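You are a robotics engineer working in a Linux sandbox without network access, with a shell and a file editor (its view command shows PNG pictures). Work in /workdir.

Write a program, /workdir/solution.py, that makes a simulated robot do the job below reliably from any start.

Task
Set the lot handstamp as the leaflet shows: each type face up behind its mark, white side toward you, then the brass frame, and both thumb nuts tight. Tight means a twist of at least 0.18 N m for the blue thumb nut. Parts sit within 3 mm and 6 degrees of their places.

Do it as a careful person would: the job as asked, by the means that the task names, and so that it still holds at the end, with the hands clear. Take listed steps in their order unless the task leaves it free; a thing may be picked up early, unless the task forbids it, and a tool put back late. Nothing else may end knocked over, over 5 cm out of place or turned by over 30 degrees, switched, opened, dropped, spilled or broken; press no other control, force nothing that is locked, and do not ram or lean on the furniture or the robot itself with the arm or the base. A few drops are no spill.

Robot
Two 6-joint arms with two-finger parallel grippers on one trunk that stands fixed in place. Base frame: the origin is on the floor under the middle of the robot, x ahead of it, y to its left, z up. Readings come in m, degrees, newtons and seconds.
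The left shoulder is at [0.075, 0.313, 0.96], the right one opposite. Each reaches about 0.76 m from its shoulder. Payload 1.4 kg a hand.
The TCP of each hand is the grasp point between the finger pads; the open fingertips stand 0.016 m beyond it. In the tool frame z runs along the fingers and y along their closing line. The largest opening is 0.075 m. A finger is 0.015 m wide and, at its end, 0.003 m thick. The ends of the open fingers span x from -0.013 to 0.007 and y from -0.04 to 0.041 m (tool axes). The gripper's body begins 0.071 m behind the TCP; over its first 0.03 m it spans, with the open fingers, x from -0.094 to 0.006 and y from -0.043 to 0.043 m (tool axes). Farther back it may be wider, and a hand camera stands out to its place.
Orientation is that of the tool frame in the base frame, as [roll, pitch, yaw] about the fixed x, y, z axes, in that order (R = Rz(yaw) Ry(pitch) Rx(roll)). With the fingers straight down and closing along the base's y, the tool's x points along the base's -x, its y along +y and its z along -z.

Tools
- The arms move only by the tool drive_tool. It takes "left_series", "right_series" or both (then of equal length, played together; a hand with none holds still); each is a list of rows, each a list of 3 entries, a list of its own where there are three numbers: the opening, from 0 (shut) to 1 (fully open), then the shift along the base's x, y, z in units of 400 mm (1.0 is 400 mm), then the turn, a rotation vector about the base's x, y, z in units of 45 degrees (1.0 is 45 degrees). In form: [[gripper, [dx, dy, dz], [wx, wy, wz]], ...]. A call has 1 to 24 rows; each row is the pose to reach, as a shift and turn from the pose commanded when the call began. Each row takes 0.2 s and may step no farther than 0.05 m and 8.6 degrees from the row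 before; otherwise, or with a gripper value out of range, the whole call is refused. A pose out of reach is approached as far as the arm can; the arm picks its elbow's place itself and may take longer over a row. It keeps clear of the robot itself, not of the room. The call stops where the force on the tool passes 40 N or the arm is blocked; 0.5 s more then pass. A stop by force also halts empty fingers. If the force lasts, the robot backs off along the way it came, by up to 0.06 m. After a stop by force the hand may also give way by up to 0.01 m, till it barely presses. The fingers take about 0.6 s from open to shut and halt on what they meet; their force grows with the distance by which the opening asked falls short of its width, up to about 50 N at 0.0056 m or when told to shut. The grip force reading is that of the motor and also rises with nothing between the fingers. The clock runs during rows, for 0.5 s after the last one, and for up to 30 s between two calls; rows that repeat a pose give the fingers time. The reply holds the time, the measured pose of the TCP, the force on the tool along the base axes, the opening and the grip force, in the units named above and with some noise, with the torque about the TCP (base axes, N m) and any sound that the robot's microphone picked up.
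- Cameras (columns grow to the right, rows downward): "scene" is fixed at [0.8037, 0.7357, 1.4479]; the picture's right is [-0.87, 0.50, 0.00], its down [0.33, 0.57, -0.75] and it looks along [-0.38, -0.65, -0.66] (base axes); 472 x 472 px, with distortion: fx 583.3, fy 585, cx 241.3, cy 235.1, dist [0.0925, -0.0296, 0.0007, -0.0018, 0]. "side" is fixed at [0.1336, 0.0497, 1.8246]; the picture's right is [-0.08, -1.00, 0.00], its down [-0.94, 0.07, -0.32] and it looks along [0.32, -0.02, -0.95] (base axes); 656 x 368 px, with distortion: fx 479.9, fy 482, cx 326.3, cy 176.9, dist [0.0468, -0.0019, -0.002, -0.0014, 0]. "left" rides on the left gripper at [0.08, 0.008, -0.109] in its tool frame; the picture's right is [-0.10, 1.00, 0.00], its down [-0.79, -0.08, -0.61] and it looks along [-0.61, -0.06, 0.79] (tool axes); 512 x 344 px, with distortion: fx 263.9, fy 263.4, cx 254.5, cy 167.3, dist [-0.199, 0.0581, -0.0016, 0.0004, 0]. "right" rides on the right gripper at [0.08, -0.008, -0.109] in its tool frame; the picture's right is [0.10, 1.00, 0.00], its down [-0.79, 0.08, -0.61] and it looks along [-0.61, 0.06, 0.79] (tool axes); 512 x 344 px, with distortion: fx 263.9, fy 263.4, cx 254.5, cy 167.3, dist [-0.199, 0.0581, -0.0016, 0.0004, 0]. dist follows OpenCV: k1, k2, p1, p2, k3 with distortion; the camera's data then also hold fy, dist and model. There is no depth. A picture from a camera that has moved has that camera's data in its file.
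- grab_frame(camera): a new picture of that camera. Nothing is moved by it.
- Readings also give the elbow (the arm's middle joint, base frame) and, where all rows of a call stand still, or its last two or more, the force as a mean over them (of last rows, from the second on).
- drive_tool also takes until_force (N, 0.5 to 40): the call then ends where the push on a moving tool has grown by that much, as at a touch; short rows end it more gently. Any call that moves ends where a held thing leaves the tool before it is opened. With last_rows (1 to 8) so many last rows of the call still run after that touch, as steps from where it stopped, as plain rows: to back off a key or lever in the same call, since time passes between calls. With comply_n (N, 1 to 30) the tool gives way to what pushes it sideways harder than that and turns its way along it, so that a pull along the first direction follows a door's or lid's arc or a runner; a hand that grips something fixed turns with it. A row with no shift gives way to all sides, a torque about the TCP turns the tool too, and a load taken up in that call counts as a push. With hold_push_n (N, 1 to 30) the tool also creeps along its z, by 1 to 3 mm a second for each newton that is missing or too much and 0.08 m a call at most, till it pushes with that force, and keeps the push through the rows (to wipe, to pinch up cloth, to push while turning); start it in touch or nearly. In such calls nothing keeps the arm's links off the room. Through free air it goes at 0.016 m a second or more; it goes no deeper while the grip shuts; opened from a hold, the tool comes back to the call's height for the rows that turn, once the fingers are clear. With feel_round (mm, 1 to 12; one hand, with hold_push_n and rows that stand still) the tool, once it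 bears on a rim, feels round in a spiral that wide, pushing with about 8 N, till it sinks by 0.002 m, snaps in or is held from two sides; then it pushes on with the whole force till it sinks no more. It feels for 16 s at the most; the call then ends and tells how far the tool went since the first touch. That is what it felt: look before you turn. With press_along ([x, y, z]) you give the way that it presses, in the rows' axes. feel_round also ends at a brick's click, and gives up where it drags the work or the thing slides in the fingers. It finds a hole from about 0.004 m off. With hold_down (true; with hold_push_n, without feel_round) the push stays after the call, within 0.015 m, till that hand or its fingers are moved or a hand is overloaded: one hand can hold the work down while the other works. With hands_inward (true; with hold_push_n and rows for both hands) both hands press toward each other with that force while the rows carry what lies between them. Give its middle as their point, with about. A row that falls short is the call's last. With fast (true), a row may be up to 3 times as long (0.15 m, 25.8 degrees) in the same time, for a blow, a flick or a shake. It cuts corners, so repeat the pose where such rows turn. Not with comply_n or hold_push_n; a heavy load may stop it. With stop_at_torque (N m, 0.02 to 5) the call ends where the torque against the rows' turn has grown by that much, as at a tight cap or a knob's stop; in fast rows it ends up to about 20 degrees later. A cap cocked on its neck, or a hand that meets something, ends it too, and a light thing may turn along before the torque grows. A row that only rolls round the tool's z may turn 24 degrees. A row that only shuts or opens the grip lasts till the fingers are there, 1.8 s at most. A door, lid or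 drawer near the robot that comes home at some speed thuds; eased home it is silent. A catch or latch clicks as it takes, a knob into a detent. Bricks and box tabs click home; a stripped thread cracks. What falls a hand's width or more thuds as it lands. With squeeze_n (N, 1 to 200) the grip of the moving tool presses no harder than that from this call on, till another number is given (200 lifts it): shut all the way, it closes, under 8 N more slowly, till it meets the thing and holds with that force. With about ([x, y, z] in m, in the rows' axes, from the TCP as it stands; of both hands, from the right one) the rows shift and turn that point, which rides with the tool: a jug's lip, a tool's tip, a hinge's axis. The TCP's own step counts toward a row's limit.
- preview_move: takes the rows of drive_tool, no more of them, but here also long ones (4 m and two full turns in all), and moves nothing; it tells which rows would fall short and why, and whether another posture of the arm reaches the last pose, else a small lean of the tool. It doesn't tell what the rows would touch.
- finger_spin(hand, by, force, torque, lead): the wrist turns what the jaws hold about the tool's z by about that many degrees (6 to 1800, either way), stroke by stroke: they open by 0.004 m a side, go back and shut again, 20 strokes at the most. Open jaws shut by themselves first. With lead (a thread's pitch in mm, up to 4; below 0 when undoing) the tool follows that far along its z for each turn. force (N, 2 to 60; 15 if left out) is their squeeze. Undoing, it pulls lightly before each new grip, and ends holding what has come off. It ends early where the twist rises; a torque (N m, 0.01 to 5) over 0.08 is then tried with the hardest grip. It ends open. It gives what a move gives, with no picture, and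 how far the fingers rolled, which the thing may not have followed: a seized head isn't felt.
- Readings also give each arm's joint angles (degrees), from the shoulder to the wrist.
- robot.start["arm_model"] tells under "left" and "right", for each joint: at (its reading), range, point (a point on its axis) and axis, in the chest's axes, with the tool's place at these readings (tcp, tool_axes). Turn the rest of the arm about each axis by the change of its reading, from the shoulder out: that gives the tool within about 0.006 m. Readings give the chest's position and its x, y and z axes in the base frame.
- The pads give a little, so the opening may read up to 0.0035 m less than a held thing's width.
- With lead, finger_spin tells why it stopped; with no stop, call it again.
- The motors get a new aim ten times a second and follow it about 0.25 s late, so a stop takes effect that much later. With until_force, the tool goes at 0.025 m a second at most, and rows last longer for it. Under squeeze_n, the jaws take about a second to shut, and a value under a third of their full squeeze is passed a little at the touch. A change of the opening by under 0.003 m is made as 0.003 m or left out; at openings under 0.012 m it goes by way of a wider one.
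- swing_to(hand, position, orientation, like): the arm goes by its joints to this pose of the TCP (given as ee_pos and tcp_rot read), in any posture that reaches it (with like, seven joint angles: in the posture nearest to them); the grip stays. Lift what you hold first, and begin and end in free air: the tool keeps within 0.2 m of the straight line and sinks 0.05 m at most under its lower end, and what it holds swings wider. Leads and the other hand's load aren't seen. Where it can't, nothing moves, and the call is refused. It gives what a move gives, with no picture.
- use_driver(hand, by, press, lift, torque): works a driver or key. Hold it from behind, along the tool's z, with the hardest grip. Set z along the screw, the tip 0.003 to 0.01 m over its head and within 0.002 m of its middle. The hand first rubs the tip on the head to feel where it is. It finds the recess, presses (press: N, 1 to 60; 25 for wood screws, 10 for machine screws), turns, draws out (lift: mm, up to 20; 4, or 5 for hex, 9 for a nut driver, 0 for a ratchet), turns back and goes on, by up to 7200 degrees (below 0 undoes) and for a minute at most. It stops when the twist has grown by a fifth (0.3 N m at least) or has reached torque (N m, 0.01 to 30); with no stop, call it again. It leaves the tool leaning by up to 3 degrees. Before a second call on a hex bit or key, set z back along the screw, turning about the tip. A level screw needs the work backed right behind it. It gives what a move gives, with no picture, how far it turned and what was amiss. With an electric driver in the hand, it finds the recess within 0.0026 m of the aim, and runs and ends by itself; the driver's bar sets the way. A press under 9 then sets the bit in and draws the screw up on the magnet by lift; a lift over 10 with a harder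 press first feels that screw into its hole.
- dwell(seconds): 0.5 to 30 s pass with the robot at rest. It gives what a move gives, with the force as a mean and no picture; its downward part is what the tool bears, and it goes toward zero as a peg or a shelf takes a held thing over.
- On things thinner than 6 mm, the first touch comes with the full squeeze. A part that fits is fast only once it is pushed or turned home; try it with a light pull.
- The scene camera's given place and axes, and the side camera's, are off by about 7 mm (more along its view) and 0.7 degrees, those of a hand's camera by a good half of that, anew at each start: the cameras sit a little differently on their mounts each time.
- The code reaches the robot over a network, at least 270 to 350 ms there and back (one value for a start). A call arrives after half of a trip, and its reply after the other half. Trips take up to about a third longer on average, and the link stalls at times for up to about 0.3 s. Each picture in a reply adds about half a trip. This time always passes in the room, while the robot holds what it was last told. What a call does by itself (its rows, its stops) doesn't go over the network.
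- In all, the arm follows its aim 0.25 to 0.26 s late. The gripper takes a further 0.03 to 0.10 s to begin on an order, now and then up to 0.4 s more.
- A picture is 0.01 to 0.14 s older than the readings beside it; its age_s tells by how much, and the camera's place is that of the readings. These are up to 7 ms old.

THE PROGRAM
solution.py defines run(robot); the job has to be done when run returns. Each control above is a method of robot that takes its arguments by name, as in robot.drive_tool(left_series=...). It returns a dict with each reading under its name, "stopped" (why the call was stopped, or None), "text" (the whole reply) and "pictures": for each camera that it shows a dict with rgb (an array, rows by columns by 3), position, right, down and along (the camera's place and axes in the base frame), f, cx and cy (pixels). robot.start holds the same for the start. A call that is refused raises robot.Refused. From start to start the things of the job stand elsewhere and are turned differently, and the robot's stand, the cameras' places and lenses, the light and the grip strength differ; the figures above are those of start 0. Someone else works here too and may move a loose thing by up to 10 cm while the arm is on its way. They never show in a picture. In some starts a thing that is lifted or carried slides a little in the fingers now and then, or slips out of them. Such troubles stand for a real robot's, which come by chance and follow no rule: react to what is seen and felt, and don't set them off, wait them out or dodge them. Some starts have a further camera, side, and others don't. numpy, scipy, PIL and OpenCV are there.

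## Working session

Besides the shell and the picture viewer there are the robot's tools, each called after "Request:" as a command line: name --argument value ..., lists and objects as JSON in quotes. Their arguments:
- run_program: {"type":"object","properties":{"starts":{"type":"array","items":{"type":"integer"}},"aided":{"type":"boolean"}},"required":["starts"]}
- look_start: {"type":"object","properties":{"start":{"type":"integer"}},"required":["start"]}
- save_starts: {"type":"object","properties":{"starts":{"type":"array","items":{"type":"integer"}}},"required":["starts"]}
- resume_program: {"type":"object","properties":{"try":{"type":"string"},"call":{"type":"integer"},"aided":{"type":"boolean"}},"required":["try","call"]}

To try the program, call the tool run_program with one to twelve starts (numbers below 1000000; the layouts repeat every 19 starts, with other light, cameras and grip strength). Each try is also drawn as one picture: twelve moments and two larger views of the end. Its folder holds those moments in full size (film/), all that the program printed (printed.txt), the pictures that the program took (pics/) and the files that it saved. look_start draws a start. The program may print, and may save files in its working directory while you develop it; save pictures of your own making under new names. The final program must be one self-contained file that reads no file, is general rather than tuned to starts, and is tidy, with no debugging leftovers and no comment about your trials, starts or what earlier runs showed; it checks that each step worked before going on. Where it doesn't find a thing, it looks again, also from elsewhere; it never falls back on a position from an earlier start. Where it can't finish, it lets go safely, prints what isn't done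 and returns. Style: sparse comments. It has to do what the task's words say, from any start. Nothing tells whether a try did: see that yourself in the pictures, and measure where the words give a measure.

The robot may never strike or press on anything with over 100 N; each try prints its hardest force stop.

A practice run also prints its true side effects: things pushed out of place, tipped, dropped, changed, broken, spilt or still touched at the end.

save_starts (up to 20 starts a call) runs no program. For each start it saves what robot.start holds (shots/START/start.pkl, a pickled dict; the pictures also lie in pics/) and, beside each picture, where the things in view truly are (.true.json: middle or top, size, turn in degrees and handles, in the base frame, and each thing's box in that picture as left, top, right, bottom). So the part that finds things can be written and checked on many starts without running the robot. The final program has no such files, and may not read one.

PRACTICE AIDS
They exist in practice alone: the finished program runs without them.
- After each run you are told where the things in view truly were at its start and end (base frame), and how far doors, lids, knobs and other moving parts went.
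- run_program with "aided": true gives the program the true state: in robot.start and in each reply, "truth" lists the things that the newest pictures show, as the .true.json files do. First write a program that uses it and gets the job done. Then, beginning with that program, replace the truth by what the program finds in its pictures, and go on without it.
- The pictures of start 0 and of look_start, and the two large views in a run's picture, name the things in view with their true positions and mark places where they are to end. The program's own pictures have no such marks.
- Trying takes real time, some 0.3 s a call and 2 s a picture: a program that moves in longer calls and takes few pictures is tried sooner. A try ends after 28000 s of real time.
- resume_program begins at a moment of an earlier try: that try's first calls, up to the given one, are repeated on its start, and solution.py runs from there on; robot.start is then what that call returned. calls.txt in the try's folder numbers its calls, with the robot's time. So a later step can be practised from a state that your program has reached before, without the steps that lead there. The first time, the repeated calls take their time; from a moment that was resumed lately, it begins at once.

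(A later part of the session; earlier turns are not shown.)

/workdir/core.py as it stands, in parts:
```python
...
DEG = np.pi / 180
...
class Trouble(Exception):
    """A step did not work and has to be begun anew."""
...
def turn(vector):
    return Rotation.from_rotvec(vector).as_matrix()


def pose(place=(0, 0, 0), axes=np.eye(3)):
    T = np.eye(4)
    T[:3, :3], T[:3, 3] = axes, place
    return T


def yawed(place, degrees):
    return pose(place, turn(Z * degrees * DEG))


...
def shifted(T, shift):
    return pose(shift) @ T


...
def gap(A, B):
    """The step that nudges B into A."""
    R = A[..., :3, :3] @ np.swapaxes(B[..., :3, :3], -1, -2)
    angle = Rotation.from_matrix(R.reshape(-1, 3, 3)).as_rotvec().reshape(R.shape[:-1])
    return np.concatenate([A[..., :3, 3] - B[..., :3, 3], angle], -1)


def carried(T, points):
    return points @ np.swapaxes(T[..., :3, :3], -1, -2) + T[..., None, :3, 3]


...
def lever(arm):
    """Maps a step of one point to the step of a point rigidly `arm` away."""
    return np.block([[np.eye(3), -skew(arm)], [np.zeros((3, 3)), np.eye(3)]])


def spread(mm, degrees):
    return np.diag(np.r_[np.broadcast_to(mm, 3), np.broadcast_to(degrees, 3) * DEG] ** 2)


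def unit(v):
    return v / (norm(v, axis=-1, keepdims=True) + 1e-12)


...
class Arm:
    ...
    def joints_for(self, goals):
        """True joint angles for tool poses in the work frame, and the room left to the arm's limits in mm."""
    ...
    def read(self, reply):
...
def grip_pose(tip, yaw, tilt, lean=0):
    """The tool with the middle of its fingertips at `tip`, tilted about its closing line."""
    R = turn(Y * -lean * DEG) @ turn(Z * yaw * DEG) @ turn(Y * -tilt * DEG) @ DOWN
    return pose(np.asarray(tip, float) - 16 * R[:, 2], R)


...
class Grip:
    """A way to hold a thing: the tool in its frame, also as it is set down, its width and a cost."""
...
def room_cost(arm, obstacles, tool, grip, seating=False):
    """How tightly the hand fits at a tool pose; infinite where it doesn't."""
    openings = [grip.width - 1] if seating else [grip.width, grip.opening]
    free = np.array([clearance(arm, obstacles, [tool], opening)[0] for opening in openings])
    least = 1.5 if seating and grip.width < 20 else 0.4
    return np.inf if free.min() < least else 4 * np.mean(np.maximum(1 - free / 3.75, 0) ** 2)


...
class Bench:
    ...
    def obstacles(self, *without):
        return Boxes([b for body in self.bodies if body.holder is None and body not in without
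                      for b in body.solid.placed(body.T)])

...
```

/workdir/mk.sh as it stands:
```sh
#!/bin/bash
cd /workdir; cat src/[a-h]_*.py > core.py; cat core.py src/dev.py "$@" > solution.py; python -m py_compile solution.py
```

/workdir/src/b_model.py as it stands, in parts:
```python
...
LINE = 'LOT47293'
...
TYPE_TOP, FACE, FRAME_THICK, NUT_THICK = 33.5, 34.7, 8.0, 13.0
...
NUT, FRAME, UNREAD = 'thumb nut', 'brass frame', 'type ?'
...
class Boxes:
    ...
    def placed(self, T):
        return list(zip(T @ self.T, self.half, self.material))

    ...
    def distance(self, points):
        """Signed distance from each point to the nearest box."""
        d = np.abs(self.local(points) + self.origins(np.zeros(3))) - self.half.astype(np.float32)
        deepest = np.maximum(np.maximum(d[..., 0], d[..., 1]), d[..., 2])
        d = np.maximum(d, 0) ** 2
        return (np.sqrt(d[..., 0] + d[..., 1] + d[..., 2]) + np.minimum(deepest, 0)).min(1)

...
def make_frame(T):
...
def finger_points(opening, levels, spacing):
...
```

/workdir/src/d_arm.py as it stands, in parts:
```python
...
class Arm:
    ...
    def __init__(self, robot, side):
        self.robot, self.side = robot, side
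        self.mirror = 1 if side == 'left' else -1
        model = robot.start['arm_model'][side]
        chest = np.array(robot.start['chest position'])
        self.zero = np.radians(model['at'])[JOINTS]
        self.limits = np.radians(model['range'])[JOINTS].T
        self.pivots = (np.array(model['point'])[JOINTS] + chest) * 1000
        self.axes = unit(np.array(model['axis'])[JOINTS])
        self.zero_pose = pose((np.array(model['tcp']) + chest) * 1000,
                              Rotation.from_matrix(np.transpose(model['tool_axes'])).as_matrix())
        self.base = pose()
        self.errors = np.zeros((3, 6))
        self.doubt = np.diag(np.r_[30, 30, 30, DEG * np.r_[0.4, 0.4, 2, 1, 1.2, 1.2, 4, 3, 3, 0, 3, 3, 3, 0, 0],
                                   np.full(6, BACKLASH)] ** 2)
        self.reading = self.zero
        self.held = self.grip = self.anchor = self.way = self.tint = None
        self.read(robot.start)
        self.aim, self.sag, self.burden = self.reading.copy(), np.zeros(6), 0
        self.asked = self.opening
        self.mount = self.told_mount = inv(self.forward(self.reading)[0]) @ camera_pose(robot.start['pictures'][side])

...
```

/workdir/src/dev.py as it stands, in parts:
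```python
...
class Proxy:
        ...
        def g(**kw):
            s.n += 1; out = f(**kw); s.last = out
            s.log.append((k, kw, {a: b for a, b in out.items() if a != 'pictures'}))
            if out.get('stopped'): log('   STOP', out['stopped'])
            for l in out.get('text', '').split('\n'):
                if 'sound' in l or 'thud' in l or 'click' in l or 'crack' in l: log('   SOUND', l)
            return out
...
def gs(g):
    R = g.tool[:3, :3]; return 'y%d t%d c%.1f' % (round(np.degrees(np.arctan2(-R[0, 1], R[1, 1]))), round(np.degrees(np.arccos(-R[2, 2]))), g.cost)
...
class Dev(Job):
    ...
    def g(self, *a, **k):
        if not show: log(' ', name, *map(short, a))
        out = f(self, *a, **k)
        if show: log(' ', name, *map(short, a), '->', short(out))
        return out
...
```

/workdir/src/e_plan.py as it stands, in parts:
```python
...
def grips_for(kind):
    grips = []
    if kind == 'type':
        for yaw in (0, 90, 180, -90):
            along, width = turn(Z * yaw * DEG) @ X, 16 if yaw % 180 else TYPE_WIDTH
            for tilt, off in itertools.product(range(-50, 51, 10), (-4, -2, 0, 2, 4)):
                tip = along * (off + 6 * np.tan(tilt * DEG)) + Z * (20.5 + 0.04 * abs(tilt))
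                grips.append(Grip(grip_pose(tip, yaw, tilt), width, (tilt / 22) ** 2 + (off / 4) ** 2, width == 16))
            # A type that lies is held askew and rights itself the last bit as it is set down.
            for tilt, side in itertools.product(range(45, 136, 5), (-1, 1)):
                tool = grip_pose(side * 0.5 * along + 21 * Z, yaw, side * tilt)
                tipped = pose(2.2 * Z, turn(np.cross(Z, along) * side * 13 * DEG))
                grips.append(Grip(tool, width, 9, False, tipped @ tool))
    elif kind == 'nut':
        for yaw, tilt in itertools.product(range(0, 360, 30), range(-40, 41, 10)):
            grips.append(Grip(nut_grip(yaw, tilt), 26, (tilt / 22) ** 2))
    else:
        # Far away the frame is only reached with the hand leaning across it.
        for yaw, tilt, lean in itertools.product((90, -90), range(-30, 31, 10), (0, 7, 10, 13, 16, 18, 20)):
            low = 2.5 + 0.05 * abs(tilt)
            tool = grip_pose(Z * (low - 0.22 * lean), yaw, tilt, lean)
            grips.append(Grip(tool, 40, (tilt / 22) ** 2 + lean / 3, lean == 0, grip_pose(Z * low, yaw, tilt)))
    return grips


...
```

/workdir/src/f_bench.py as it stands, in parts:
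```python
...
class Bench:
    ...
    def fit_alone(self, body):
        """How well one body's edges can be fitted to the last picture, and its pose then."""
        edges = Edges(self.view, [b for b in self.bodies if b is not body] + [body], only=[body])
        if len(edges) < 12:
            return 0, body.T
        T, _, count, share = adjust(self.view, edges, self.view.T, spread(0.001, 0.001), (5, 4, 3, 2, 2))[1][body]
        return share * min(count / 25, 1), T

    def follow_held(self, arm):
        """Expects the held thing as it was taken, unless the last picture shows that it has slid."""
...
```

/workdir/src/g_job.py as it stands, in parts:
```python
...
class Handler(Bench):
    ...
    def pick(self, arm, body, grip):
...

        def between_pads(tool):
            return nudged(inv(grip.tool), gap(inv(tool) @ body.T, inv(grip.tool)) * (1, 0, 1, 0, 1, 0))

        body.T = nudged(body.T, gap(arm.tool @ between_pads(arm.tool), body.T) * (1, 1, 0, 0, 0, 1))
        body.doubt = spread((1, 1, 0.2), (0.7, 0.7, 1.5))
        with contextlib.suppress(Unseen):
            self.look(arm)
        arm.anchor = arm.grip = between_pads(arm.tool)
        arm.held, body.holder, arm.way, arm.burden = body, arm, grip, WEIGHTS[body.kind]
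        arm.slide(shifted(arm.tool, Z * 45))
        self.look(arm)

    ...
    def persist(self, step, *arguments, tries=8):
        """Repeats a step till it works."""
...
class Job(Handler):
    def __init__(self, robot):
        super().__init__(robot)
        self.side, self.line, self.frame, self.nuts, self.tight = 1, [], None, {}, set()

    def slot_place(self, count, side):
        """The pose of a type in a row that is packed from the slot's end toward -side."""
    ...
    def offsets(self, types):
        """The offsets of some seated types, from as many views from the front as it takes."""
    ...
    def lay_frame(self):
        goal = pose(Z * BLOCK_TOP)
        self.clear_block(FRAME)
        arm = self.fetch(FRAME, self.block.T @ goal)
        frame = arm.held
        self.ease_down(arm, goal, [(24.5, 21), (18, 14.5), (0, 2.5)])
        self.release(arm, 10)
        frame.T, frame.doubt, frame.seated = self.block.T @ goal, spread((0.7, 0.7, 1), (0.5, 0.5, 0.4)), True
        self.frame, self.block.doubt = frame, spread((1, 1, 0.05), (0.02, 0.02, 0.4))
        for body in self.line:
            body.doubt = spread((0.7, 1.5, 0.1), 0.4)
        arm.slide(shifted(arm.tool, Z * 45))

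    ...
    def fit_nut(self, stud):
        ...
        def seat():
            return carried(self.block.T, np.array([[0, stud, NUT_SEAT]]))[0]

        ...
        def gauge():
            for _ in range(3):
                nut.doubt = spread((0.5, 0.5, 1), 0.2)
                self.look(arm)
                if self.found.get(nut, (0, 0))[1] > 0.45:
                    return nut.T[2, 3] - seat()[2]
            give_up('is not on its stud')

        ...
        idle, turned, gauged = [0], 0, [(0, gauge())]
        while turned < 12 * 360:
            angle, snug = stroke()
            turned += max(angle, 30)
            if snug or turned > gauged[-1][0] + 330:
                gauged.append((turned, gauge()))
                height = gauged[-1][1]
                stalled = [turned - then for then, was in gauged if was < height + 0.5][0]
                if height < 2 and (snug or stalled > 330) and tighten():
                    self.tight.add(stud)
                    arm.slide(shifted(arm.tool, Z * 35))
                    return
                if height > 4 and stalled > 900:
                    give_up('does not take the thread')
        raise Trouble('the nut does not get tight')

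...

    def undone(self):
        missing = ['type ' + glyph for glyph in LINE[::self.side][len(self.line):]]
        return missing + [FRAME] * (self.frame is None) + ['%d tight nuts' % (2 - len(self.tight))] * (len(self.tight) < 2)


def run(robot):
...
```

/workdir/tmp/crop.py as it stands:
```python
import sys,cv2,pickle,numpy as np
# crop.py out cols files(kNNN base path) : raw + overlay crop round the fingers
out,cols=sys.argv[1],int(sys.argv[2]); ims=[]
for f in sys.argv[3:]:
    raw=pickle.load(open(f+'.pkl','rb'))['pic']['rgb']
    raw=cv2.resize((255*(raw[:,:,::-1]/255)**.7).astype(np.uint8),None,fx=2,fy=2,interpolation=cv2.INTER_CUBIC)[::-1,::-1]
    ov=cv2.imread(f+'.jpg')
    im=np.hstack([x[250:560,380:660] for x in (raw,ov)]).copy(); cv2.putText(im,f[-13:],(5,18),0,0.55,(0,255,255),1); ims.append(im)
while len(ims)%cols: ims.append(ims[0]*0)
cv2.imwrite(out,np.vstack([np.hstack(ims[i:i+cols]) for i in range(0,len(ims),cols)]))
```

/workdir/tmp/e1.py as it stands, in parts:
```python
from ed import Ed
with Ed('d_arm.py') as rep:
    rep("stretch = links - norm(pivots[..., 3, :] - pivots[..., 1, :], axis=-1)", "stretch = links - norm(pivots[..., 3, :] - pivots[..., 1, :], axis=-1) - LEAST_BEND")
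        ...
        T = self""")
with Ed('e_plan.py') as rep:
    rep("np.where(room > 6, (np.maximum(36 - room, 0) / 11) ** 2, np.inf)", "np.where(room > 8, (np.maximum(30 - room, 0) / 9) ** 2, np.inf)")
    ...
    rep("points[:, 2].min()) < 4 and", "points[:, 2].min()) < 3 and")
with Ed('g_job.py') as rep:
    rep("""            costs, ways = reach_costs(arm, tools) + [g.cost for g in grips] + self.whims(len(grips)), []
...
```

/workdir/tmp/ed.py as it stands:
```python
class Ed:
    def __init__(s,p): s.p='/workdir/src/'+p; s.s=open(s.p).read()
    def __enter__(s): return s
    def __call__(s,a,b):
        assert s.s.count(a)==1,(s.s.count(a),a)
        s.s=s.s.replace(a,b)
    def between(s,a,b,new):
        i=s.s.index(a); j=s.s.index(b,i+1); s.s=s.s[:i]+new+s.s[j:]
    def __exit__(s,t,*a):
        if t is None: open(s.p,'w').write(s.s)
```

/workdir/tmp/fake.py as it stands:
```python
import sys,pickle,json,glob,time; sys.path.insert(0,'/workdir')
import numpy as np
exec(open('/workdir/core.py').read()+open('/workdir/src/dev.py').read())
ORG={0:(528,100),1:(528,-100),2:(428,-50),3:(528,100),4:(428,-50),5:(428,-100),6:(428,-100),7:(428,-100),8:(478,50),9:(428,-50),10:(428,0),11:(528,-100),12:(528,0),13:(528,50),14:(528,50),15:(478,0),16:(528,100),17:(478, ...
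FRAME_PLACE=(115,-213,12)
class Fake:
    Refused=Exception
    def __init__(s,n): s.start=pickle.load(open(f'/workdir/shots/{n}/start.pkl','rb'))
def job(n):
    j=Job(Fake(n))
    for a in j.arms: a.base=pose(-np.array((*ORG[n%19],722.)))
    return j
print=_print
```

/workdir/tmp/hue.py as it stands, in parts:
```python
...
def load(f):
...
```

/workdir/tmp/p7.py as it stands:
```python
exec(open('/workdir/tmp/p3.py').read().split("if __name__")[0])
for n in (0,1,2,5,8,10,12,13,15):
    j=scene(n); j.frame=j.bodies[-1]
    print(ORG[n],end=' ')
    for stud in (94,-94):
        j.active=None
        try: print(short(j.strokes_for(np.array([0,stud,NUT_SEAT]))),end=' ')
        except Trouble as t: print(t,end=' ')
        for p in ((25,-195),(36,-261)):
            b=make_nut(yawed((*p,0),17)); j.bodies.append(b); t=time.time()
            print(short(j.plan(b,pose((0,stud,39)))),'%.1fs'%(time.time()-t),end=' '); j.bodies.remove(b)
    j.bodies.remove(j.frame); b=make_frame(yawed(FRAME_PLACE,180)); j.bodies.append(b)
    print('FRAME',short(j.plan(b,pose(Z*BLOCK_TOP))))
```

View /workdir/tmp/o.png

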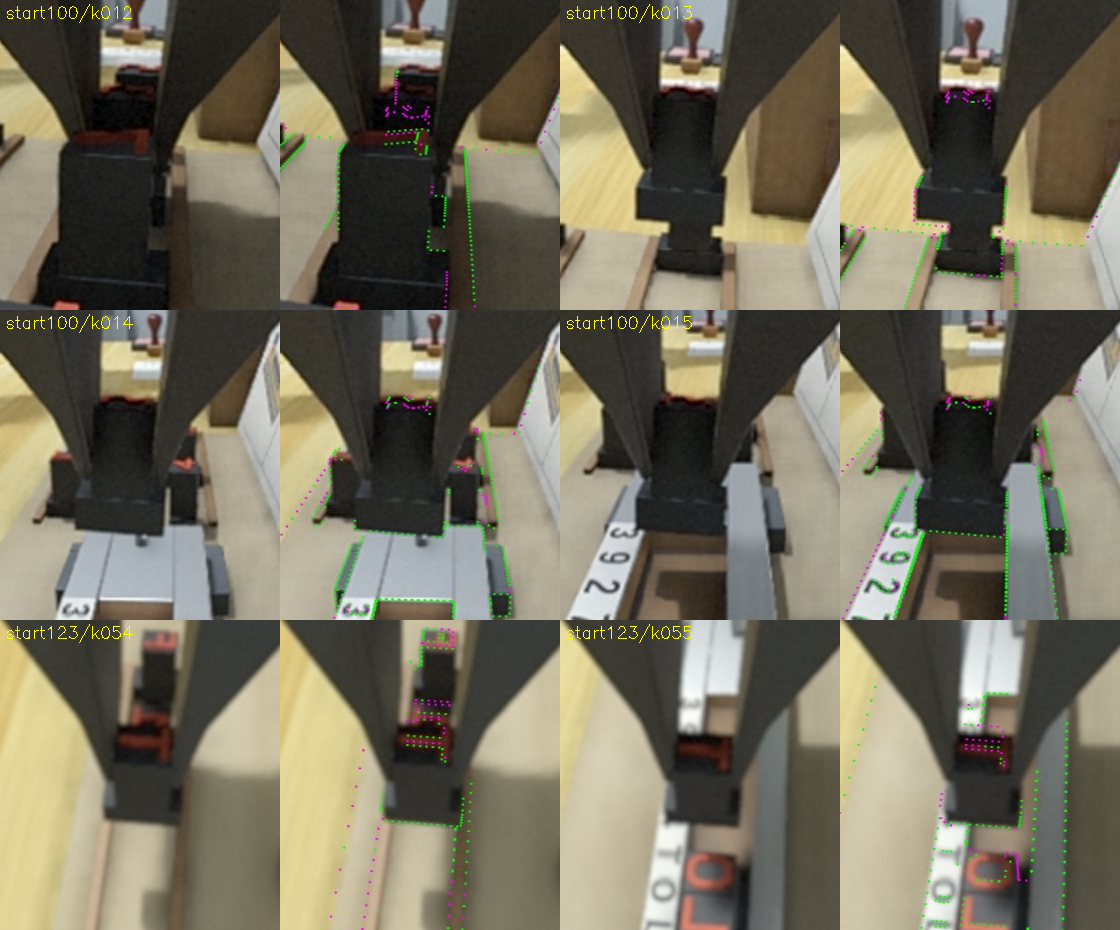

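```bash
cd /workdir; cat > tmp/e3.py <<'EOF'
from ed import Ed
with Ed('f_bench.py') as rep:
    rep.between("    def follow_held","    def in_sight",'''    def follow_held(self, arm):
        """Expects the held thing as it was taken, unless the last picture shows that it has slid or swung."""
        body, tool = arm.held, self.view.T @ inv(arm.mount)
        pads, taken, down = tool @ pose(10 * Z), tool @ arm.anchor, tool[:3, 1] * tool[2, 1] - Z
        across = unit(np.cross(tool[:3, 1], pads[:3, 3] - self.view.place))
        A = lever(taken[:3, 3] - pads[:3, 3]) @ np.kron(np.eye(2), pads[:3, :3])
        body.doubt = A @ spread((1.2, 0.3, 0.6), (0.5, 1.5, 0.5)) @ A.T

        def fitted(mm, degrees):
            body.T = shifted(pads @ pose(axes=turn(Y * degrees * DEG)) @ inv(pads) @ taken, down * mm)
            share, T = self.fit_alone(body)
            shift, swing = np.split(gap(T @ inv(taken) @ pads, pads), 2)
            return share - 0.04 * min(abs(shift @ across), 3) - 0.015 * norm(swing) / DEG, shift @ across, degrees

        best = max((fitted(mm, 0) for mm in (0, 2.5, 5, 7.5, 10, -3)), key=by_first)
        if best[0] < 0.4:
            swung = max((fitted(*step) for step in itertools.product((0, 4), (-16, -8, 8, 16))), key=by_first)
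            best = swung if swung[0] > 0.5 else best
        merit, moved, degrees = best
        if merit > 0.45 and (abs(moved) > 1.5 or degrees):
            slide = down * moved * (down @ across) / max((down @ across) ** 2, 0.1)
            taken = shifted(pads @ pose(axes=turn(Y * degrees * DEG)) @ inv(pads) @ taken, slide)
        body.T = taken
        arm.anchor = arm.grip = inv(tool) @ taken

''')
EOF
cp src/f_bench.py tmp/f_bench.bak; PYTHONPATH=tmp python tmp/e3.py; ./mk.sh; cat > tmp/slid3.py <<'EOF'
exec(open('/workdir/tmp/hue.py').read().split("if __name__")[0])
import types
A={}; inj=float(sys.argv[1]); step=int(sys.argv[2]); n=0
j=job(0)
for run in sorted(glob.glob('runs/03[7-9]_start*')):
    anchor=None
    for f in sorted(glob.glob(run+'/k*.pkl')):
        d=pickle.load(open(f,'rb'))
        if not any(b[3] for b in d['bodies']): anchor=None; continue
        if anchor is None: anchor=d['grip']
        n+=1
        real='123/k05' in f and f[-7:-4]>'054'
        if n%step and not real or '125/k1' in f or '123/k06' in f: continue
        d,v,B=load(f); b=[b for b in B if b.holder][0]; tool=d['T']@inv(d['mount']); down=tool[:3,1]*tool[2,1]-Z
        arm=types.SimpleNamespace(held=b,mount=d['mount'],anchor=inv(tool)@shifted(tool@anchor,-down*inj)); b.holder=arm
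        j.bodies,j.view=B,v; j.follow_held(arm); g=gap(tool@arm.anchor,tool@anchor)
        if real: print(f,g[:3],g[3:]/DEG); continue
        A.setdefault(b.kind,[]).append((f[-12:-4],g[2],norm(g[3:])/DEG))
for k,v in A.items():
    a=np.array([x[1:] for x in v]); print(inj,k,len(a),'bad',(np.abs(a[:,0])>2).sum(),'swung',(a[:,1]>1).sum(),'rms %.1f'%np.sqrt(np.mean(a[:,0]**2)),[(x[0],round(float(x[1]),1),round(x[2])) for x in v if abs(x[1])>2 or x[2]>1][:14])
EOF
export OMP_NUM_THREADS=1 OPENBLAS_NUM_THREADS=1; time (python tmp/slid3.py 0 1 > tmp/a.txt & (python tmp/slid3.py 4.5 2; python tmp/slid3.py 8 3) > tmp/b.txt; wait); cat tmp/a.txt tmp/b.txt
```

```text
runs/039_start123/k055.pkl [-0.3 -0.  -4. ] [-0. -0. -0.]
runs/039_start123/k056.pkl [-0.3  0.  -4. ] [ 0.  0. -0.]
runs/039_start123/k057.pkl [-0.4  0.  -4.2] [-0.  0.  0.]
runs/039_start123/k058.pkl [0. 0. 0.] [ 0.  0. -0.]
runs/039_start123/k059.pkl [-0.4  0.  -4.5] [-0. -0. -0.]
0.0 type 401 bad 1 swung 1 rms 0.4 [('125/k018', -8.8, 0), ('125/k059', 0.1, 8)]
0.0 frame 39 bad 1 swung 0 rms 0.9 [('123/k158', -5.7, 0)]
0.0 nut 60 bad 0 swung 0 rms 0.0 []
runs/039_start123/k055.pkl [-0.2 -0.  -3.3] [-0. -0. -0.]
runs/039_start123/k056.pkl [-0.3  0.  -4.1] [ 0.  0. -0.]
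runs/039_start123/k057.pkl [ 0.4 -0.   4.5] [-0.  0. -0.]
runs/039_start123/k058.pkl [ 0.3 -0.   4.5] [ 0.  0. -0.]
runs/039_start123/k059.pkl [-0.3  0.  -4.1] [-0. -0. -0.]
4.5 type 199 bad 21 swung 0 rms 1.5 [('103/k075', 4.5, 0), ('108/k081', 4.5, 0), ('108/k089', 4.5, 0), ('111/k013', 4.5, 0), ('111/k015', 4.5, 0), ('111/k027', 4.5, 0), ('111/k029', 4.5, 0), ('111/k065', 4.5, 0), ('111/k067', 4.5, 0), ('120/k058', 4.5, 0), ('121/k021', 4.5, 0), ('121/k023', 4.5, 0), ('121/k031', 4.5, 0), ('121/k049', 4.5, 0)]
4.5 frame 21 bad 7 swung 0 rms 2.4 [('111/k101', -4.2, 0), ('111/k103', -2.8, 0), ('111/k105', -2.8, 0), ('120/k130', 4.5, 0), ('122/k091', 4.5, 0), ('123/k158', -3.4, 0), ('124/k101', 4.5, 0)]
4.5 nut 30 bad 0 swung 0 rms 0.3 []
runs/039_start123/k055.pkl [0.6 0.  8. ] [-0. -0. -0.]
runs/039_start123/k056.pkl [-0.3  0.  -3.9] [ 0.  0. -0.]
runs/039_start123/k057.pkl [ 0.7 -0.   7.9] [-0.  0. -0.]
runs/039_start123/k058.pkl [ 0.6 -0.   8. ] [ 0.  0. -0.]
runs/039_start123/k059.pkl [-0.2  0.  -3. ] [-0. -0. -0.]
8.0 type 134 bad 11 swung 0 rms 2.0 [('108/k072', 8.0, 0), ('111/k014', 3.5, 0), ('111/k042', 3.8, 0), ('120/k027', 2.0, 0), ('120/k058', 8.0, 0), ('121/k023', 2.4, 0), ('123/k087', 8.0, 0), ('125/k026', 8.0, 0), ('125/k054', 8.0, 0), ('125/k061', 7.9, 0), ('125/k090', 8.0, 0)]
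8.0 frame 13 bad 5 swung 3 rms 3.8 [('111/k103', -3.4, 0), ('122/k096', 8.0, 0), ('123/k158', 5.6, 8), ('124/k103', 4.0, 8), ('124/k106', 7.8, 8)]
8.0 nut 20 bad 0 swung 0 rms 0.3 []
real	0m32.009s
user	0m59.006s
sys	0m1.124s
```

```bash
cd /workdir; cat > tmp/e4.py <<'EOF'
from ed import Ed
with Ed('f_bench.py') as rep:
    rep.between("    def follow_held","    def in_sight",'''    def follow_held(self, arm):
        """Expects the held thing where it was, unless the last picture shows that it has slid or swung."""
        body, tool = arm.held, self.view.T @ inv(arm.mount)
        pads, before, down = tool @ pose(10 * Z), tool @ arm.anchor, tool[:3, 1] * tool[2, 1] - Z
        across = unit(np.cross(tool[:3, 1], pads[:3, 3] - self.view.place))
        A = lever(before[:3, 3] - pads[:3, 3]) @ np.kron(np.eye(2), pads[:3, :3])
        body.doubt = A @ spread((1.2, 0.3, 0.6), (0.5, 1.5, 0.5)) @ A.T

        def moved(T, since):
            shift, swing = np.split(gap(T @ inv(since) @ pads, pads), 2)
            return shift @ across, norm(swing) / DEG

        def fitted(start):
            body.T = start
            share, T = self.fit_alone(body)
            mm, degrees = np.abs(moved(T, before))
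            slide = down * moved(T, start)[0] * (down @ across) / max((down @ across) ** 2, 0.1)
            return (share - 0.03 * min(mm, 3) - 0.012 * mm - 0.015 * degrees,
                    shifted(start, slide) if mm > 1.5 or degrees > 5 else before)

        slides = (0, 2.5) if body.kind == 'frame' else (0, 2.5, 5, 7.5, 10, -3)
        best = max(map(fitted, [before] + [shifted(tool @ arm.taken, down * mm) for mm in slides]), key=by_first)
        if best[0] < 0.4:
            swung = [pads @ pose(axes=turn(Y * a * DEG)) @ inv(pads) @ before for a in (-16, -8, 8, 16)]
            best = max(map(fitted, swung + [shifted(T, 3 * down) for T in swung]), key=by_first)
        body.T = best[1] if best[0] > 0.45 else before
        arm.anchor = arm.grip = inv(tool) @ body.T

''')
with Ed('d_arm.py') as rep:
    rep("self.held = self.grip = self.anchor = self.way = self.tint = None","self.held = self.way = self.tint = None\n        # The held thing in the tool frame: as it was taken, after it has slid, and as last seen.\n        self.taken = self.anchor = self.grip = None")
with Ed('g_job.py') as rep:
    rep("arm.anchor = arm.grip = between_pads(arm.tool)","arm.taken = arm.anchor = arm.grip = between_pads(arm.tool)")
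    rep("(18, 14.5), (0, 2.5)]","(18, 14.5), (0, 4)]")
    rep('''                if self.found.get(nut, (0, 0))[1] > 0.45:
                    return nut.T[2, 3] - seat()[2]
''','''                sight, miss = unit(nut.T[:3, 3] + NUT_THICK * Z - self.view.place), seat() - nut.T[:3, 3]
                if self.found.get(nut, (0, 0))[1] > 0.45 and norm(miss[:2]) < 5:
                    nut.T = shifted(nut.T, sight * (miss[:2] @ sight[:2]) / (sight[:2] @ sight[:2] + 0.03))
                    return nut.T[2, 3] - seat()[2]
''')
    rep("if height < 2 and (snug","if height < 2.2 + 0.3 * self.whim and (snug")
EOF
PYTHONPATH=tmp python tmp/e4.py; ./mk.sh; sed -i 's/b.holder=arm$/b.holder=arm; arm.taken=arm.anchor/' tmp/slid3.py
export OMP_NUM_THREADS=1 OPENBLAS_NUM_THREADS=1; time (python tmp/slid3.py 0 1 > tmp/a.txt & (python tmp/slid3.py 4.5 2; python tmp/slid3.py 8 3) > tmp/b.txt; wait); cat tmp/a.txt; grep -v pkl tmp/b.txt
```

```text
runs/039_start123/k055.pkl [-0.3 -0.  -4.4] [-0. -0. -0.]
runs/039_start123/k056.pkl [-0.3  0.  -4.1] [ 0.  0. -0.]
runs/039_start123/k057.pkl [-0.4  0.  -4.3] [-0.  0. -0.]
runs/039_start123/k058.pkl [0. 0. 0.] [ 0.  0. -0.]
runs/039_start123/k059.pkl [-0.4  0.  -4.6] [-0. -0. -0.]
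0.0 type 401 bad 2 swung 2 rms 0.5 [('125/k018', -8.8, 0), ('125/k048', 2.0, 8), ('125/k059', 0.1, 8)]
0.0 frame 39 bad 1 swung 1 rms 0.4 [('124/k106', -2.4, 8)]
0.0 nut 60 bad 0 swung 0 rms 0.0 []
4.5 type 199 bad 22 swung 0 rms 1.5 [('103/k075', 4.5, 0), ('108/k081', 4.5, 0), ('108/k089', 4.5, 0), ('111/k013', 4.5, 0), ('111/k015', 4.5, 0), ('111/k027', 4.5, 0), ('111/k029', 4.5, 0), ('111/k065', 4.5, 0), ('111/k067', 4.5, 0), ('120/k058', 4.5, 0), ('121/k021', 4.5, 0), ('121/k023', 4.5, 0), ('121/k031', 4.5, 0), ('121/k049', 4.5, 0)]
4.5 frame 21 bad 10 swung 0 rms 3.0 [('111/k101', -3.2, 0), ('111/k103', -2.3, 0), ('111/k105', 4.5, 0), ('120/k130', 4.5, 0), ('120/k132', 4.5, 0), ('121/k139', 4.5, 0), ('122/k091', 4.5, 0), ('123/k158', 4.5, 0), ('124/k101', 4.5, 0), ('124/k103', 4.5, 0)]
4.5 nut 30 bad 0 swung 0 rms 0.4 []
8.0 type 134 bad 12 swung 0 rms 2.2 [('108/k020', 8.0, 0), ('108/k072', 8.0, 0), ('111/k042', 3.8, 0), ('120/k058', 8.0, 0), ('121/k020', 2.0, 0), ('121/k023', 2.4, 0), ('123/k087', 8.0, 0), ('123/k101', 8.0, 0), ('125/k026', 8.0, 0), ('125/k054', 8.0, 0), ('125/k061', 7.9, 0), ('125/k090', 8.0, 0)]
8.0 frame 13 bad 10 swung 1 rms 6.6 [('111/k092', 8.0, 0), ('111/k103', 8.0, 0), ('120/k129', 2.3, 0), ('120/k132', 8.0, 0), ('122/k096', 8.0, 0), ('123/k155', 8.0, 0), ('123/k158', 5.7, 8), ('124/k097', 8.0, 0), ('124/k103', 8.0, 0), ('124/k106', 8.0, 0)]
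8.0 nut 20 bad 0 swung 0 rms 0.4 []
real	0m34.475s
user	1m3.941s
sys	0m1.133s
```

```bash
cd /workdir; python tmp/crop.py tmp/o.png 2 runs/039_start125/k0{17,18,48,59}; grep -E "k0(17|18|48|59) " runs/039_start125/trace.txt | cut -c1-200
```

```text
    k017 r t87 0.85 [0.4 0.6 0.4 | 0.1 -0.1 0.1] block:89/275 L:78/70 held [-2.4 -46.9 32.8 | -0.8 4.0 0.1]  TRUE[ 0.2 -1.4  0.5] y-0 t5/4
    k018 r t99 0.82 [0.2 1.5 -0.1 | 0.1 -0.1 0.1] block:88/327 L:66/54 held [0.2 -50.0 16.0 | 0.4 -0.1 0.7]  TRUE[-0.2  0.1  0.3] y0 t1/0
    k048 r t280 0.80 [-0.1 1.5 0.4 | 0.1 -0.1 0.2] block:86/193 L:64/58 4:63/17 O:75/65 T:94/29 held [0.4 -8.4 16.2 | 1.7 0.2 -0.2]  TRUE[ 0.5 -0.1  0.1] y0 t1/2
    k059 r t341 0.87 [0.0 0.4 -1.1 | 0.1 0.1 0.0] block:90/251 7:31/40 held [-112.5 43.5 30.7 | -0.7 0.1 -30.5]  TRUE[0.4 0.3 0.5] y1 t0/1
```

View /workdir/tmp/o.png

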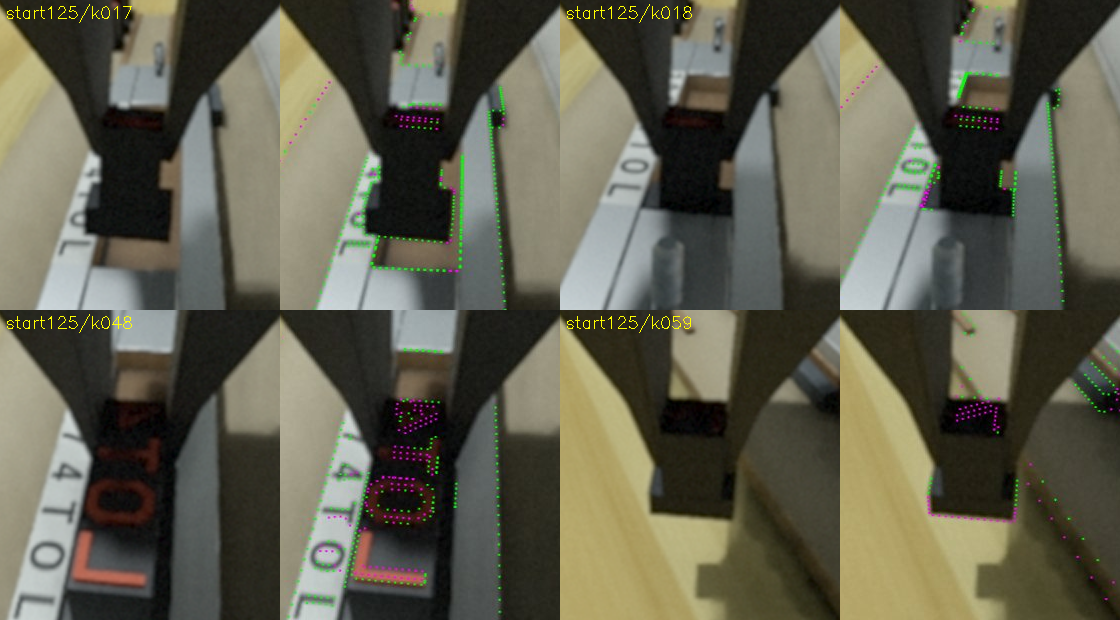

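```bash
cd /workdir; cat > tmp/e5.py <<'EOF'
from ed import Ed
with Ed('f_bench.py') as rep:
    rep.between("        slides = (0, 2.5) if","        arm.anchor = arm.grip = inv(tool)",'''        merit, T = 0, before
        if Boxes(self.board.solid.placed(pose()) + self.block.solid.placed(self.block.T)).distance(
                carried(before, body.outline)).min() > 4:
            slides = (0, 2.5) if body.kind == 'frame' else (0, 2.5, 5, 7.5, 10, -3)
            merit, T = max(map(fitted, [before] + [shifted(tool @ arm.taken, down * mm) for mm in slides]), key=by_first)
            if merit < 0.4:
                swung = [pads @ pose(axes=turn(Y * a * DEG)) @ inv(pads) @ before for a in (-16, -8, 8, 16)]
                merit, T = max(map(fitted, swung + [shifted(T, 3 * down) for T in swung]), key=by_first)
                merit -= 0.1
        body.T = T if merit > 0.45 else before
''')
EOF
PYTHONPATH=tmp python tmp/e5.py; ./mk.sh
export OMP_NUM_THREADS=1 OPENBLAS_NUM_THREADS=1; time (python tmp/slid3.py 0 1 > tmp/a.txt & (python tmp/slid3.py 4.5 2) > tmp/b.txt; wait); cat tmp/a.txt; grep -v pkl tmp/b.txt; grep -n "def do" -A12 src/g_job.py; tail -22 runs/039_start122/trace.txt | cut -c1-170
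```

```text
runs/039_start123/k055.pkl [-0.3 -0.  -4.4] [-0. -0. -0.]
runs/039_start123/k056.pkl [-0.3  0.  -4.1] [ 0.  0. -0.]
runs/039_start123/k057.pkl [-0.4  0.  -4.3] [-0.  0. -0.]
runs/039_start123/k058.pkl [0. 0. 0.] [ 0.  0. -0.]
runs/039_start123/k059.pkl [-0.4  0.  -4.6] [-0. -0. -0.]
0.0 type 401 bad 0 swung 0 rms 0.0 []
0.0 frame 39 bad 0 swung 0 rms 0.0 []
0.0 nut 60 bad 0 swung 0 rms 0.0 []
4.5 type 199 bad 68 swung 0 rms 2.6 [('103/k044', 4.5, 0), ('103/k061', 4.5, 0), ('103/k069', 4.5, 0), ('103/k075', 4.5, 0), ('103/k077', 4.5, 0), ('103/k085', 4.5, 0), ('103/k099', 4.5, 0), ('103/k115', 4.5, 0), ('103/k123', 4.5, 0), ('106/k015', 4.5, 0), ('106/k017', 4.5, 0), ('106/k026', 4.5, 0), ('106/k037', 4.5, 0), ('106/k051', 4.5, 0)]
4.5 frame 21 bad 10 swung 0 rms 3.0 [('111/k101', -3.2, 0), ('111/k103', -2.3, 0), ('111/k105', 4.5, 0), ('120/k130', 4.5, 0), ('120/k132', 4.5, 0), ('121/k139', 4.5, 0), ('122/k091', 4.5, 0), ('123/k158', 4.5, 0), ('124/k101', 4.5, 0), ('124/k103', 4.5, 0)]
4.5 nut 30 bad 6 swung 0 rms 2.0 [('111/k137', 4.5, 0), ('120/k299', 4.5, 0), ('121/k170', 4.5, 0), ('122/k111', 4.5, 0), ('123/k190', 4.5, 0), ('124/k117', 4.5, 0)]
542:    def do(self):
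543-        self.persist(self.survey, tries=1)
544-        self.set_line()
545-        self.persist(self.set_frame)
546-        self.persist(self.spread_line, tries=3)
547-        for stud in (STUD_Y, -STUD_Y):
548-            self.persist(self.fit_nut, stud)
549-
550-    def leave(self):
551-        arm = self.active
552-        if arm:
553-            with contextlib.suppress(Exception):
554-                self.persist(self.clear_hand)
     send 2 [1.5 -97.9 57.4 | 8.6 -7.4 101.0] F[2.1, 0.9, 1.5] M[0.0, 0.24, 0.34] o23.8 f54
     send 2 [1.1 -97.7 57.3 | 8.3 -7.5 98.2] F[1.5, -0.2, -0.4] M[0.08, 0.18, 0.3] o23.8 f54
     send 2 [1.3 -98.6 57.3 | 8.0 -7.7 95.3] F[1.4, -1.2, -0.8] M[0.03, 0.13, 0.33] o23.8 f54
     send 2 [1.2 -98.5 57.4 | 7.8 -7.8 92.5] F[2.4, -0.1, 0.0] M[-0.04, 0.13, 0.32] o23.8 f54
     send 2 [0.4 -98.1 57.4 | 7.5 -8.0 89.5] F[2.9, -0.5, 0.5] M[0.11, 0.25, 0.38] o23.8 f54
     send 2 [0.5 -98.6 57.4 | 7.2 -8.1 86.7] F[2.7, -0.2, 0.1] M[-0.05, 0.13, 0.38] o23.8 f54
     send 1 [2.2 -97.3 57.2 | 10.5 -6.0 119.7] F[-1.0, -1.8, 0.3] M[-0.05, 0.05, 0.02] o25.2 f54
     send 2 [2.4 -97.4 57.6 | 10.3 -6.2 119.0] F[2.8, 2.4, 2.8] M[-0.16, 0.29, 0.42] o25.2 f55
     send 2 [2.2 -97.8 57.5 | 10.0 -6.3 116.3] F[0.2, 0.3, 0.0] M[-0.06, 0.16, 0.39] o25.2 f54
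     send 2 [2.0 -98.1 57.6 | 9.7 -6.5 113.4] F[2.8, 1.1, 1.2] M[-0.05, 0.24, 0.38] o25.6 f54
     send 2 [1.8 -98.1 57.6 | 9.4 -6.6 110.6] F[1.5, 0.4, 0.6] M[0.03, -0.02, 0.39] o25.6 f54
     send 2 [1.7 -98.4 57.7 | 9.2 -6.7 107.7] F[0.7, -0.4, 1.1] M[0.05, -0.04, 0.44] o25.6 f54
     send 2 [1.6 -99.0 57.6 | 8.8 -7.4 104.8] F[2.2, -0.2, 0.7] M[-0.06, 0.17, 0.42] o25.6 f54
     send 2 [1.6 -99.2 57.6 | 8.6 -7.5 101.9] F[1.7, -0.9, 1.1] M[-0.07, 0.2, 0.44] o25.6 f54
     send 2 [1.3 -99.1 57.5 | 8.2 -7.7 99.1] F[1.6, -0.6, 0.1] M[-0.01, 0.18, 0.51] o25.6 f54
done fit_nut clock 1451 cpu 10
checkpoint c655 call 655
  clear_hand
done clear_hand clock 1451 cpu 0
checkpoint c655 call 655
done park clock 1456 cpu 0
>> The handstamp is set.
real	0m29.616s
user	0m43.470s
sys	0m0.582s
```

```bash
cd /workdir; cat > tmp/p10.py <<'EOF'
exec(open('/workdir/tmp/fake.py').read())
for n in (0,13,12,1):
    j=job(n); b=make_frame(yawed(FRAME_PLACE,0)); j.bodies.append(b); ob=j.obstacles(b); arm=j.arms[1]; print(ORG[n])
    for yaw in (90,-90):
      for lean in (13,16,20,23,26):
        row=[]
        for tilt in range(-40,41,10):
            low = 2.5 + 0.05 * abs(tilt); tool=b.T@grip_pose(Z * (low - 0.22 * lean), yaw, tilt, lean)
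            r=[arm.joints_for(shifted(tool,Z*h))[1] for h in (0,45)]
            row.append('%3d/%3d%s'%(*r,'x' if np.isinf(room_cost(arm,ob,tool,Grip(tool,40,0))) else ' '))
        print('  ',yaw,lean,' '.join(row))
    if n==13: break
EOF
python tmp/p10.py; grep -h "pick.*frame" runs/03[5-9]*/trace.txt runs/02*/trace.txt | cut -c1-120 | sort | uniq -c | sort -rn | awk '{print $3,$(NF-2),$(NF-1),$NF}' | sort | uniq -c
```

```text
(528, 100)
   90 13 -125/-118x -100/-100x -77/-78x -55/-58x -36/-39  -20/-24   -7/-14  -13/  0   -8/-10 
   90 16 -118/-117x -92/-92x -67/-68x -44/-47x -24/-28  -12/-19  -10/-14   -1/ -4    3/  1 
   90 20 -109/-108x -81/-81x -54/-56x -30/-33x -11/-12   -7/-11x   5/  2x  15/ 12x  19/ 17x
   90 23 -103/-101x -73/-72x -45/-46x -20/-23x -14/  0x   4/  0x  17/ 15x  26/ 24x  30/ 28x
   90 26 -96/-94x -65/-64x -35/-37x -14/-20x  -3/ -5x  15/ 13x  29/ 27x  38/ 36x  41/ 40x
   -90 13  -4/ -2  -15/-15  -13/-15    0/ -5  -10/-12  -20/-24x -36/-40x -56/-59x -85/-71x
   -90 16 -11/ -9   -4/ -4   -2/ -3   -4/ -7  -12/-15  -15/-12x -25/-28x -45/-48x -77/-71x
   -90 20   0/  2x   8/  9x  12/ 11x  11/  8x   4/  1   -7/-11x -11/-12x -31/-34x -67/-69x
   -90 23   8/ 11x  18/ 19x  23/ 22x  22/ 20x  16/ 13x   4/  1x -13/  0x -21/-24x -60/-62x
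   -90 26  16/ 19x  27/ 29x  33/ 33x  34/ 32x  28/ 26x  16/ 13x  -1/ -4x -12/-22x -49/-55x
(528, 50)
   90 13 -99/-98x -75/-76x -54/-56x -34/-38x -19/-23   -6/-10  -12/-15   -6/-10   -5/ -8 
   90 16 -92/-90x -67/-67x -43/-46x -23/-27x  -7/-20   -9/-13    0/ -3    6/  2    6/  4 
   90 20 -82/-80x -55/-55x -30/-32x -12/-17x  -7/-10    7/  4x  17/ 14x  22/ 19x  22/ 20x
   90 23 -75/-73x -46/-46x -20/-22x -14/  0x   4/  2x  20/ 16x  30/ 27x  34/ 32x  34/ 32x
   90 26 -68/-66x -37/-38x -12/-12x  -3/ -5x  16/ 14x  32/ 29x  42/ 39x  46/ 44x  45/ 44x
   -90 13  -9/ -6  -15/-15  -10/-12   -9/-12  -13/ -1   -6/-19x -19/-23x -35/-39x -56/-53x
   -90 16 -15/-13   -4/ -4    1/  0    2/  0    0/ -4   -9/-13x  -6/-20x -24/-27x -46/-48x
   -90 20  -3/  0x   8/  9x  16/ 15x  19/ 16x  16/ 13    8/  4x  -5/ -9x -10/-12x -34/-36x
   -90 23   5/  8x  18/ 19x  27/ 26x  30/ 28x  28/ 25x  20/ 17x   6/  3x -13/-15x -23/-27x
   -90 26  13/ 16x  28/ 29x  38/ 38x  42/ 41x  40/ 38x  32/ 30x  18/ 15x  -1/ -4x -23/-25x
      1 left y-90 t0 c0.0
      1 left y-90 t10 c0.2
      3 left y90 t10 c0.2
      5 right y90 t0 c0.0
      1 right y90 t14 c3.5
      1 right y90 t16 c4.5
      2 right y90 t34 c7.2grep: runs/02*/trace.txt: No such file or directory
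```

```bash
cd /workdir; cat > tmp/e6.py <<'EOF'
from ed import Ed
with Ed('e_plan.py') as rep:
    rep.between("        for yaw, tilt, lean in","    return grips",'''        for yaw, tilt, lean in itertools.product((90, -90), range(-30, 31, 10), (0, 7, 10, 13, 16, 18, 20)):
            low = 2.5 + 0.05 * abs(tilt)
            tool = grip_pose(Z * (low - 0.22 * lean), yaw, tilt, lean)
            tool = shifted(tool, Z * max(-11.2 - carried(tool, finger_points(50, [16], 20))[:, 2].min(), 0))
            grips.append(Grip(tool, 40, (tilt / 22) ** 2 + lean / 3, lean == 0, grip_pose(Z * low, yaw, tilt)))
''')
with Ed('g_job.py') as rep:
    rep('''            self.persist(self.fit_nut, stud)
''','''            self.persist(self.fit_nut, stud)
        self.persist(self.inspect, tries=3)
''')
    rep('''    def do(self):
''','''    def inspect(self):
        """A last look at the line between the nuts."""
        if any(offset is None or abs(offset) > 3 for offset in self.offsets(self.line)):
            raise Trouble('the line does not read right')
        self.inspected = True

    def do(self):
''')
    rep("self.side, self.line, self.frame, self.nuts, self.tight = 1, [], None, {}, set()\n","self.side, self.line, self.frame, self.nuts, self.tight = 1, [], None, {}, set()\n        self.inspected = False\n")
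    rep.between("    def undone","\n\ndef run",'''    def undone(self):
        missing = ['type ' + glyph for glyph in LINE[::self.side][len(self.line):]]
        missing += [FRAME] * (self.frame is None) + ['a tight thumb nut'] * (2 - len(self.tight))
        return missing or ['the last check'] * (not self.inspected)
''')
EOF
PYTHONPATH=tmp python tmp/e6.py; ./mk.sh; python tmp/p7.py | sed 's/.*FRAME/FRAME/'; python - <<'EOF'
exec(open('/workdir/tmp/fake.py').read())
for g in grips_for('frame')[:49]:
    if g.cost>5: print(gs(g), np.round(carried(g.tool,np.array([[0,0,16.]]))[0],1), 'far tip depth beyond corner %.1f'%max((carried(g.tool,finger_points(40,[16],20))-(20,0,8))@g.tool[:3,2]))
EOF
```

```text
FRAME (24.7 right y90 t36 c8.5 [-125.0 0.0 -12.0 | 0.0 0.0 -10.0])
FRAME (18.2 right y90 t20 c6.7 [-125.0 0.0 -12.0 | 0.0 0.0 10.0])
FRAME (0.3 right y90 t0 c0.0 None)
FRAME (0.3 right y90 t0 c0.0 None)
FRAME (14.4 right y-90 t14 c3.5 [-125.0 -120.0 -12.0 | 0.0 0.0 10.0])
FRAME (1.7 right y90 t10 c0.2 None)
FRAME (24.9 right y-90 t20 c6.7 [-125.0 -80.0 -12.0 | 0.0 0.0 10.0])
FRAME (23.6 right y90 t36 c8.5 [-125.0 0.0 -12.0 | 0.0 0.0 -10.0])
FRAME (15.4 right y-90 t10 c3.3 [-125.0 -120.0 -12.0 | 0.0 0.0 10.0])
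y90 t31 c5.2 [0.  0.  1.8] far tip depth beyond corner 2.3
y90 t32 c6.2 [0.  0.  1.1] far tip depth beyond corner 1.9
y90 t34 c7.2 [0.  0.  0.5] far tip depth beyond corner 1.5
y90 t35 c7.9 [0.  0.  0.5] far tip depth beyond corner 0.9
y90 t36 c8.5 [0.  0.  1.3] far tip depth beyond corner -0.5
y90 t24 c5.2 [0.  0.  0.6] far tip depth beyond corner 2.5
y90 t25 c6.2 [ 0.  0. -0.] far tip depth beyond corner 2.1
y90 t27 c6.8 [ 0.   0.  -0.5] far tip depth beyond corner 1.8
y90 t28 c7.5 [0.  0.  0.4] far tip depth beyond corner 0.3
y90 t19 c5.5 [ 0.   0.  -0.5] far tip depth beyond corner 2.6
y90 t21 c6.2 [ 0.  0. -1.] far tip depth beyond corner 2.3
y90 t22 c6.9 [ 0.   0.  -0.7] far tip depth beyond corner 1.3
y90 t16 c5.3 [ 0.  0. -1.] far tip depth beyond corner 3.2
y90 t18 c6.0 [ 0.   0.  -1.5] far tip depth beyond corner 2.8
y90 t20 c6.7 [ 0.   0.  -1.7] far tip depth beyond corner 2.3
y90 t19 c5.5 [ 0.   0.  -0.5] far tip depth beyond corner 2.6
y90 t21 c6.2 [ 0.  0. -1.] far tip depth beyond corner 2.3
y90 t22 c6.9 [ 0.   0.  -0.7] far tip depth beyond corner 1.4
y90 t24 c5.2 [0.  0.  0.6] far tip depth beyond corner 2.5
y90 t25 c6.2 [ 0.  0. -0.] far tip depth beyond corner 2.1
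y90 t27 c6.8 [ 0.   0.  -0.5] far tip depth beyond corner 1.8
y90 t28 c7.5 [0.  0.  0.2] far tip depth beyond corner 0.5
y90 t31 c5.2 [0.  0.  1.8] far tip depth beyond corner 2.3
y90 t32 c6.2 [0.  0.  1.1] far tip depth beyond corner 1.9
y90 t34 c7.2 [0.  0.  0.5] far tip depth beyond corner 1.5
y90 t35 c7.9 [0.  0.  0.2] far tip depth beyond corner 1.1
y90 t36 c8.5 [0.  0.  1.1] far tip depth beyond corner -0.3
```

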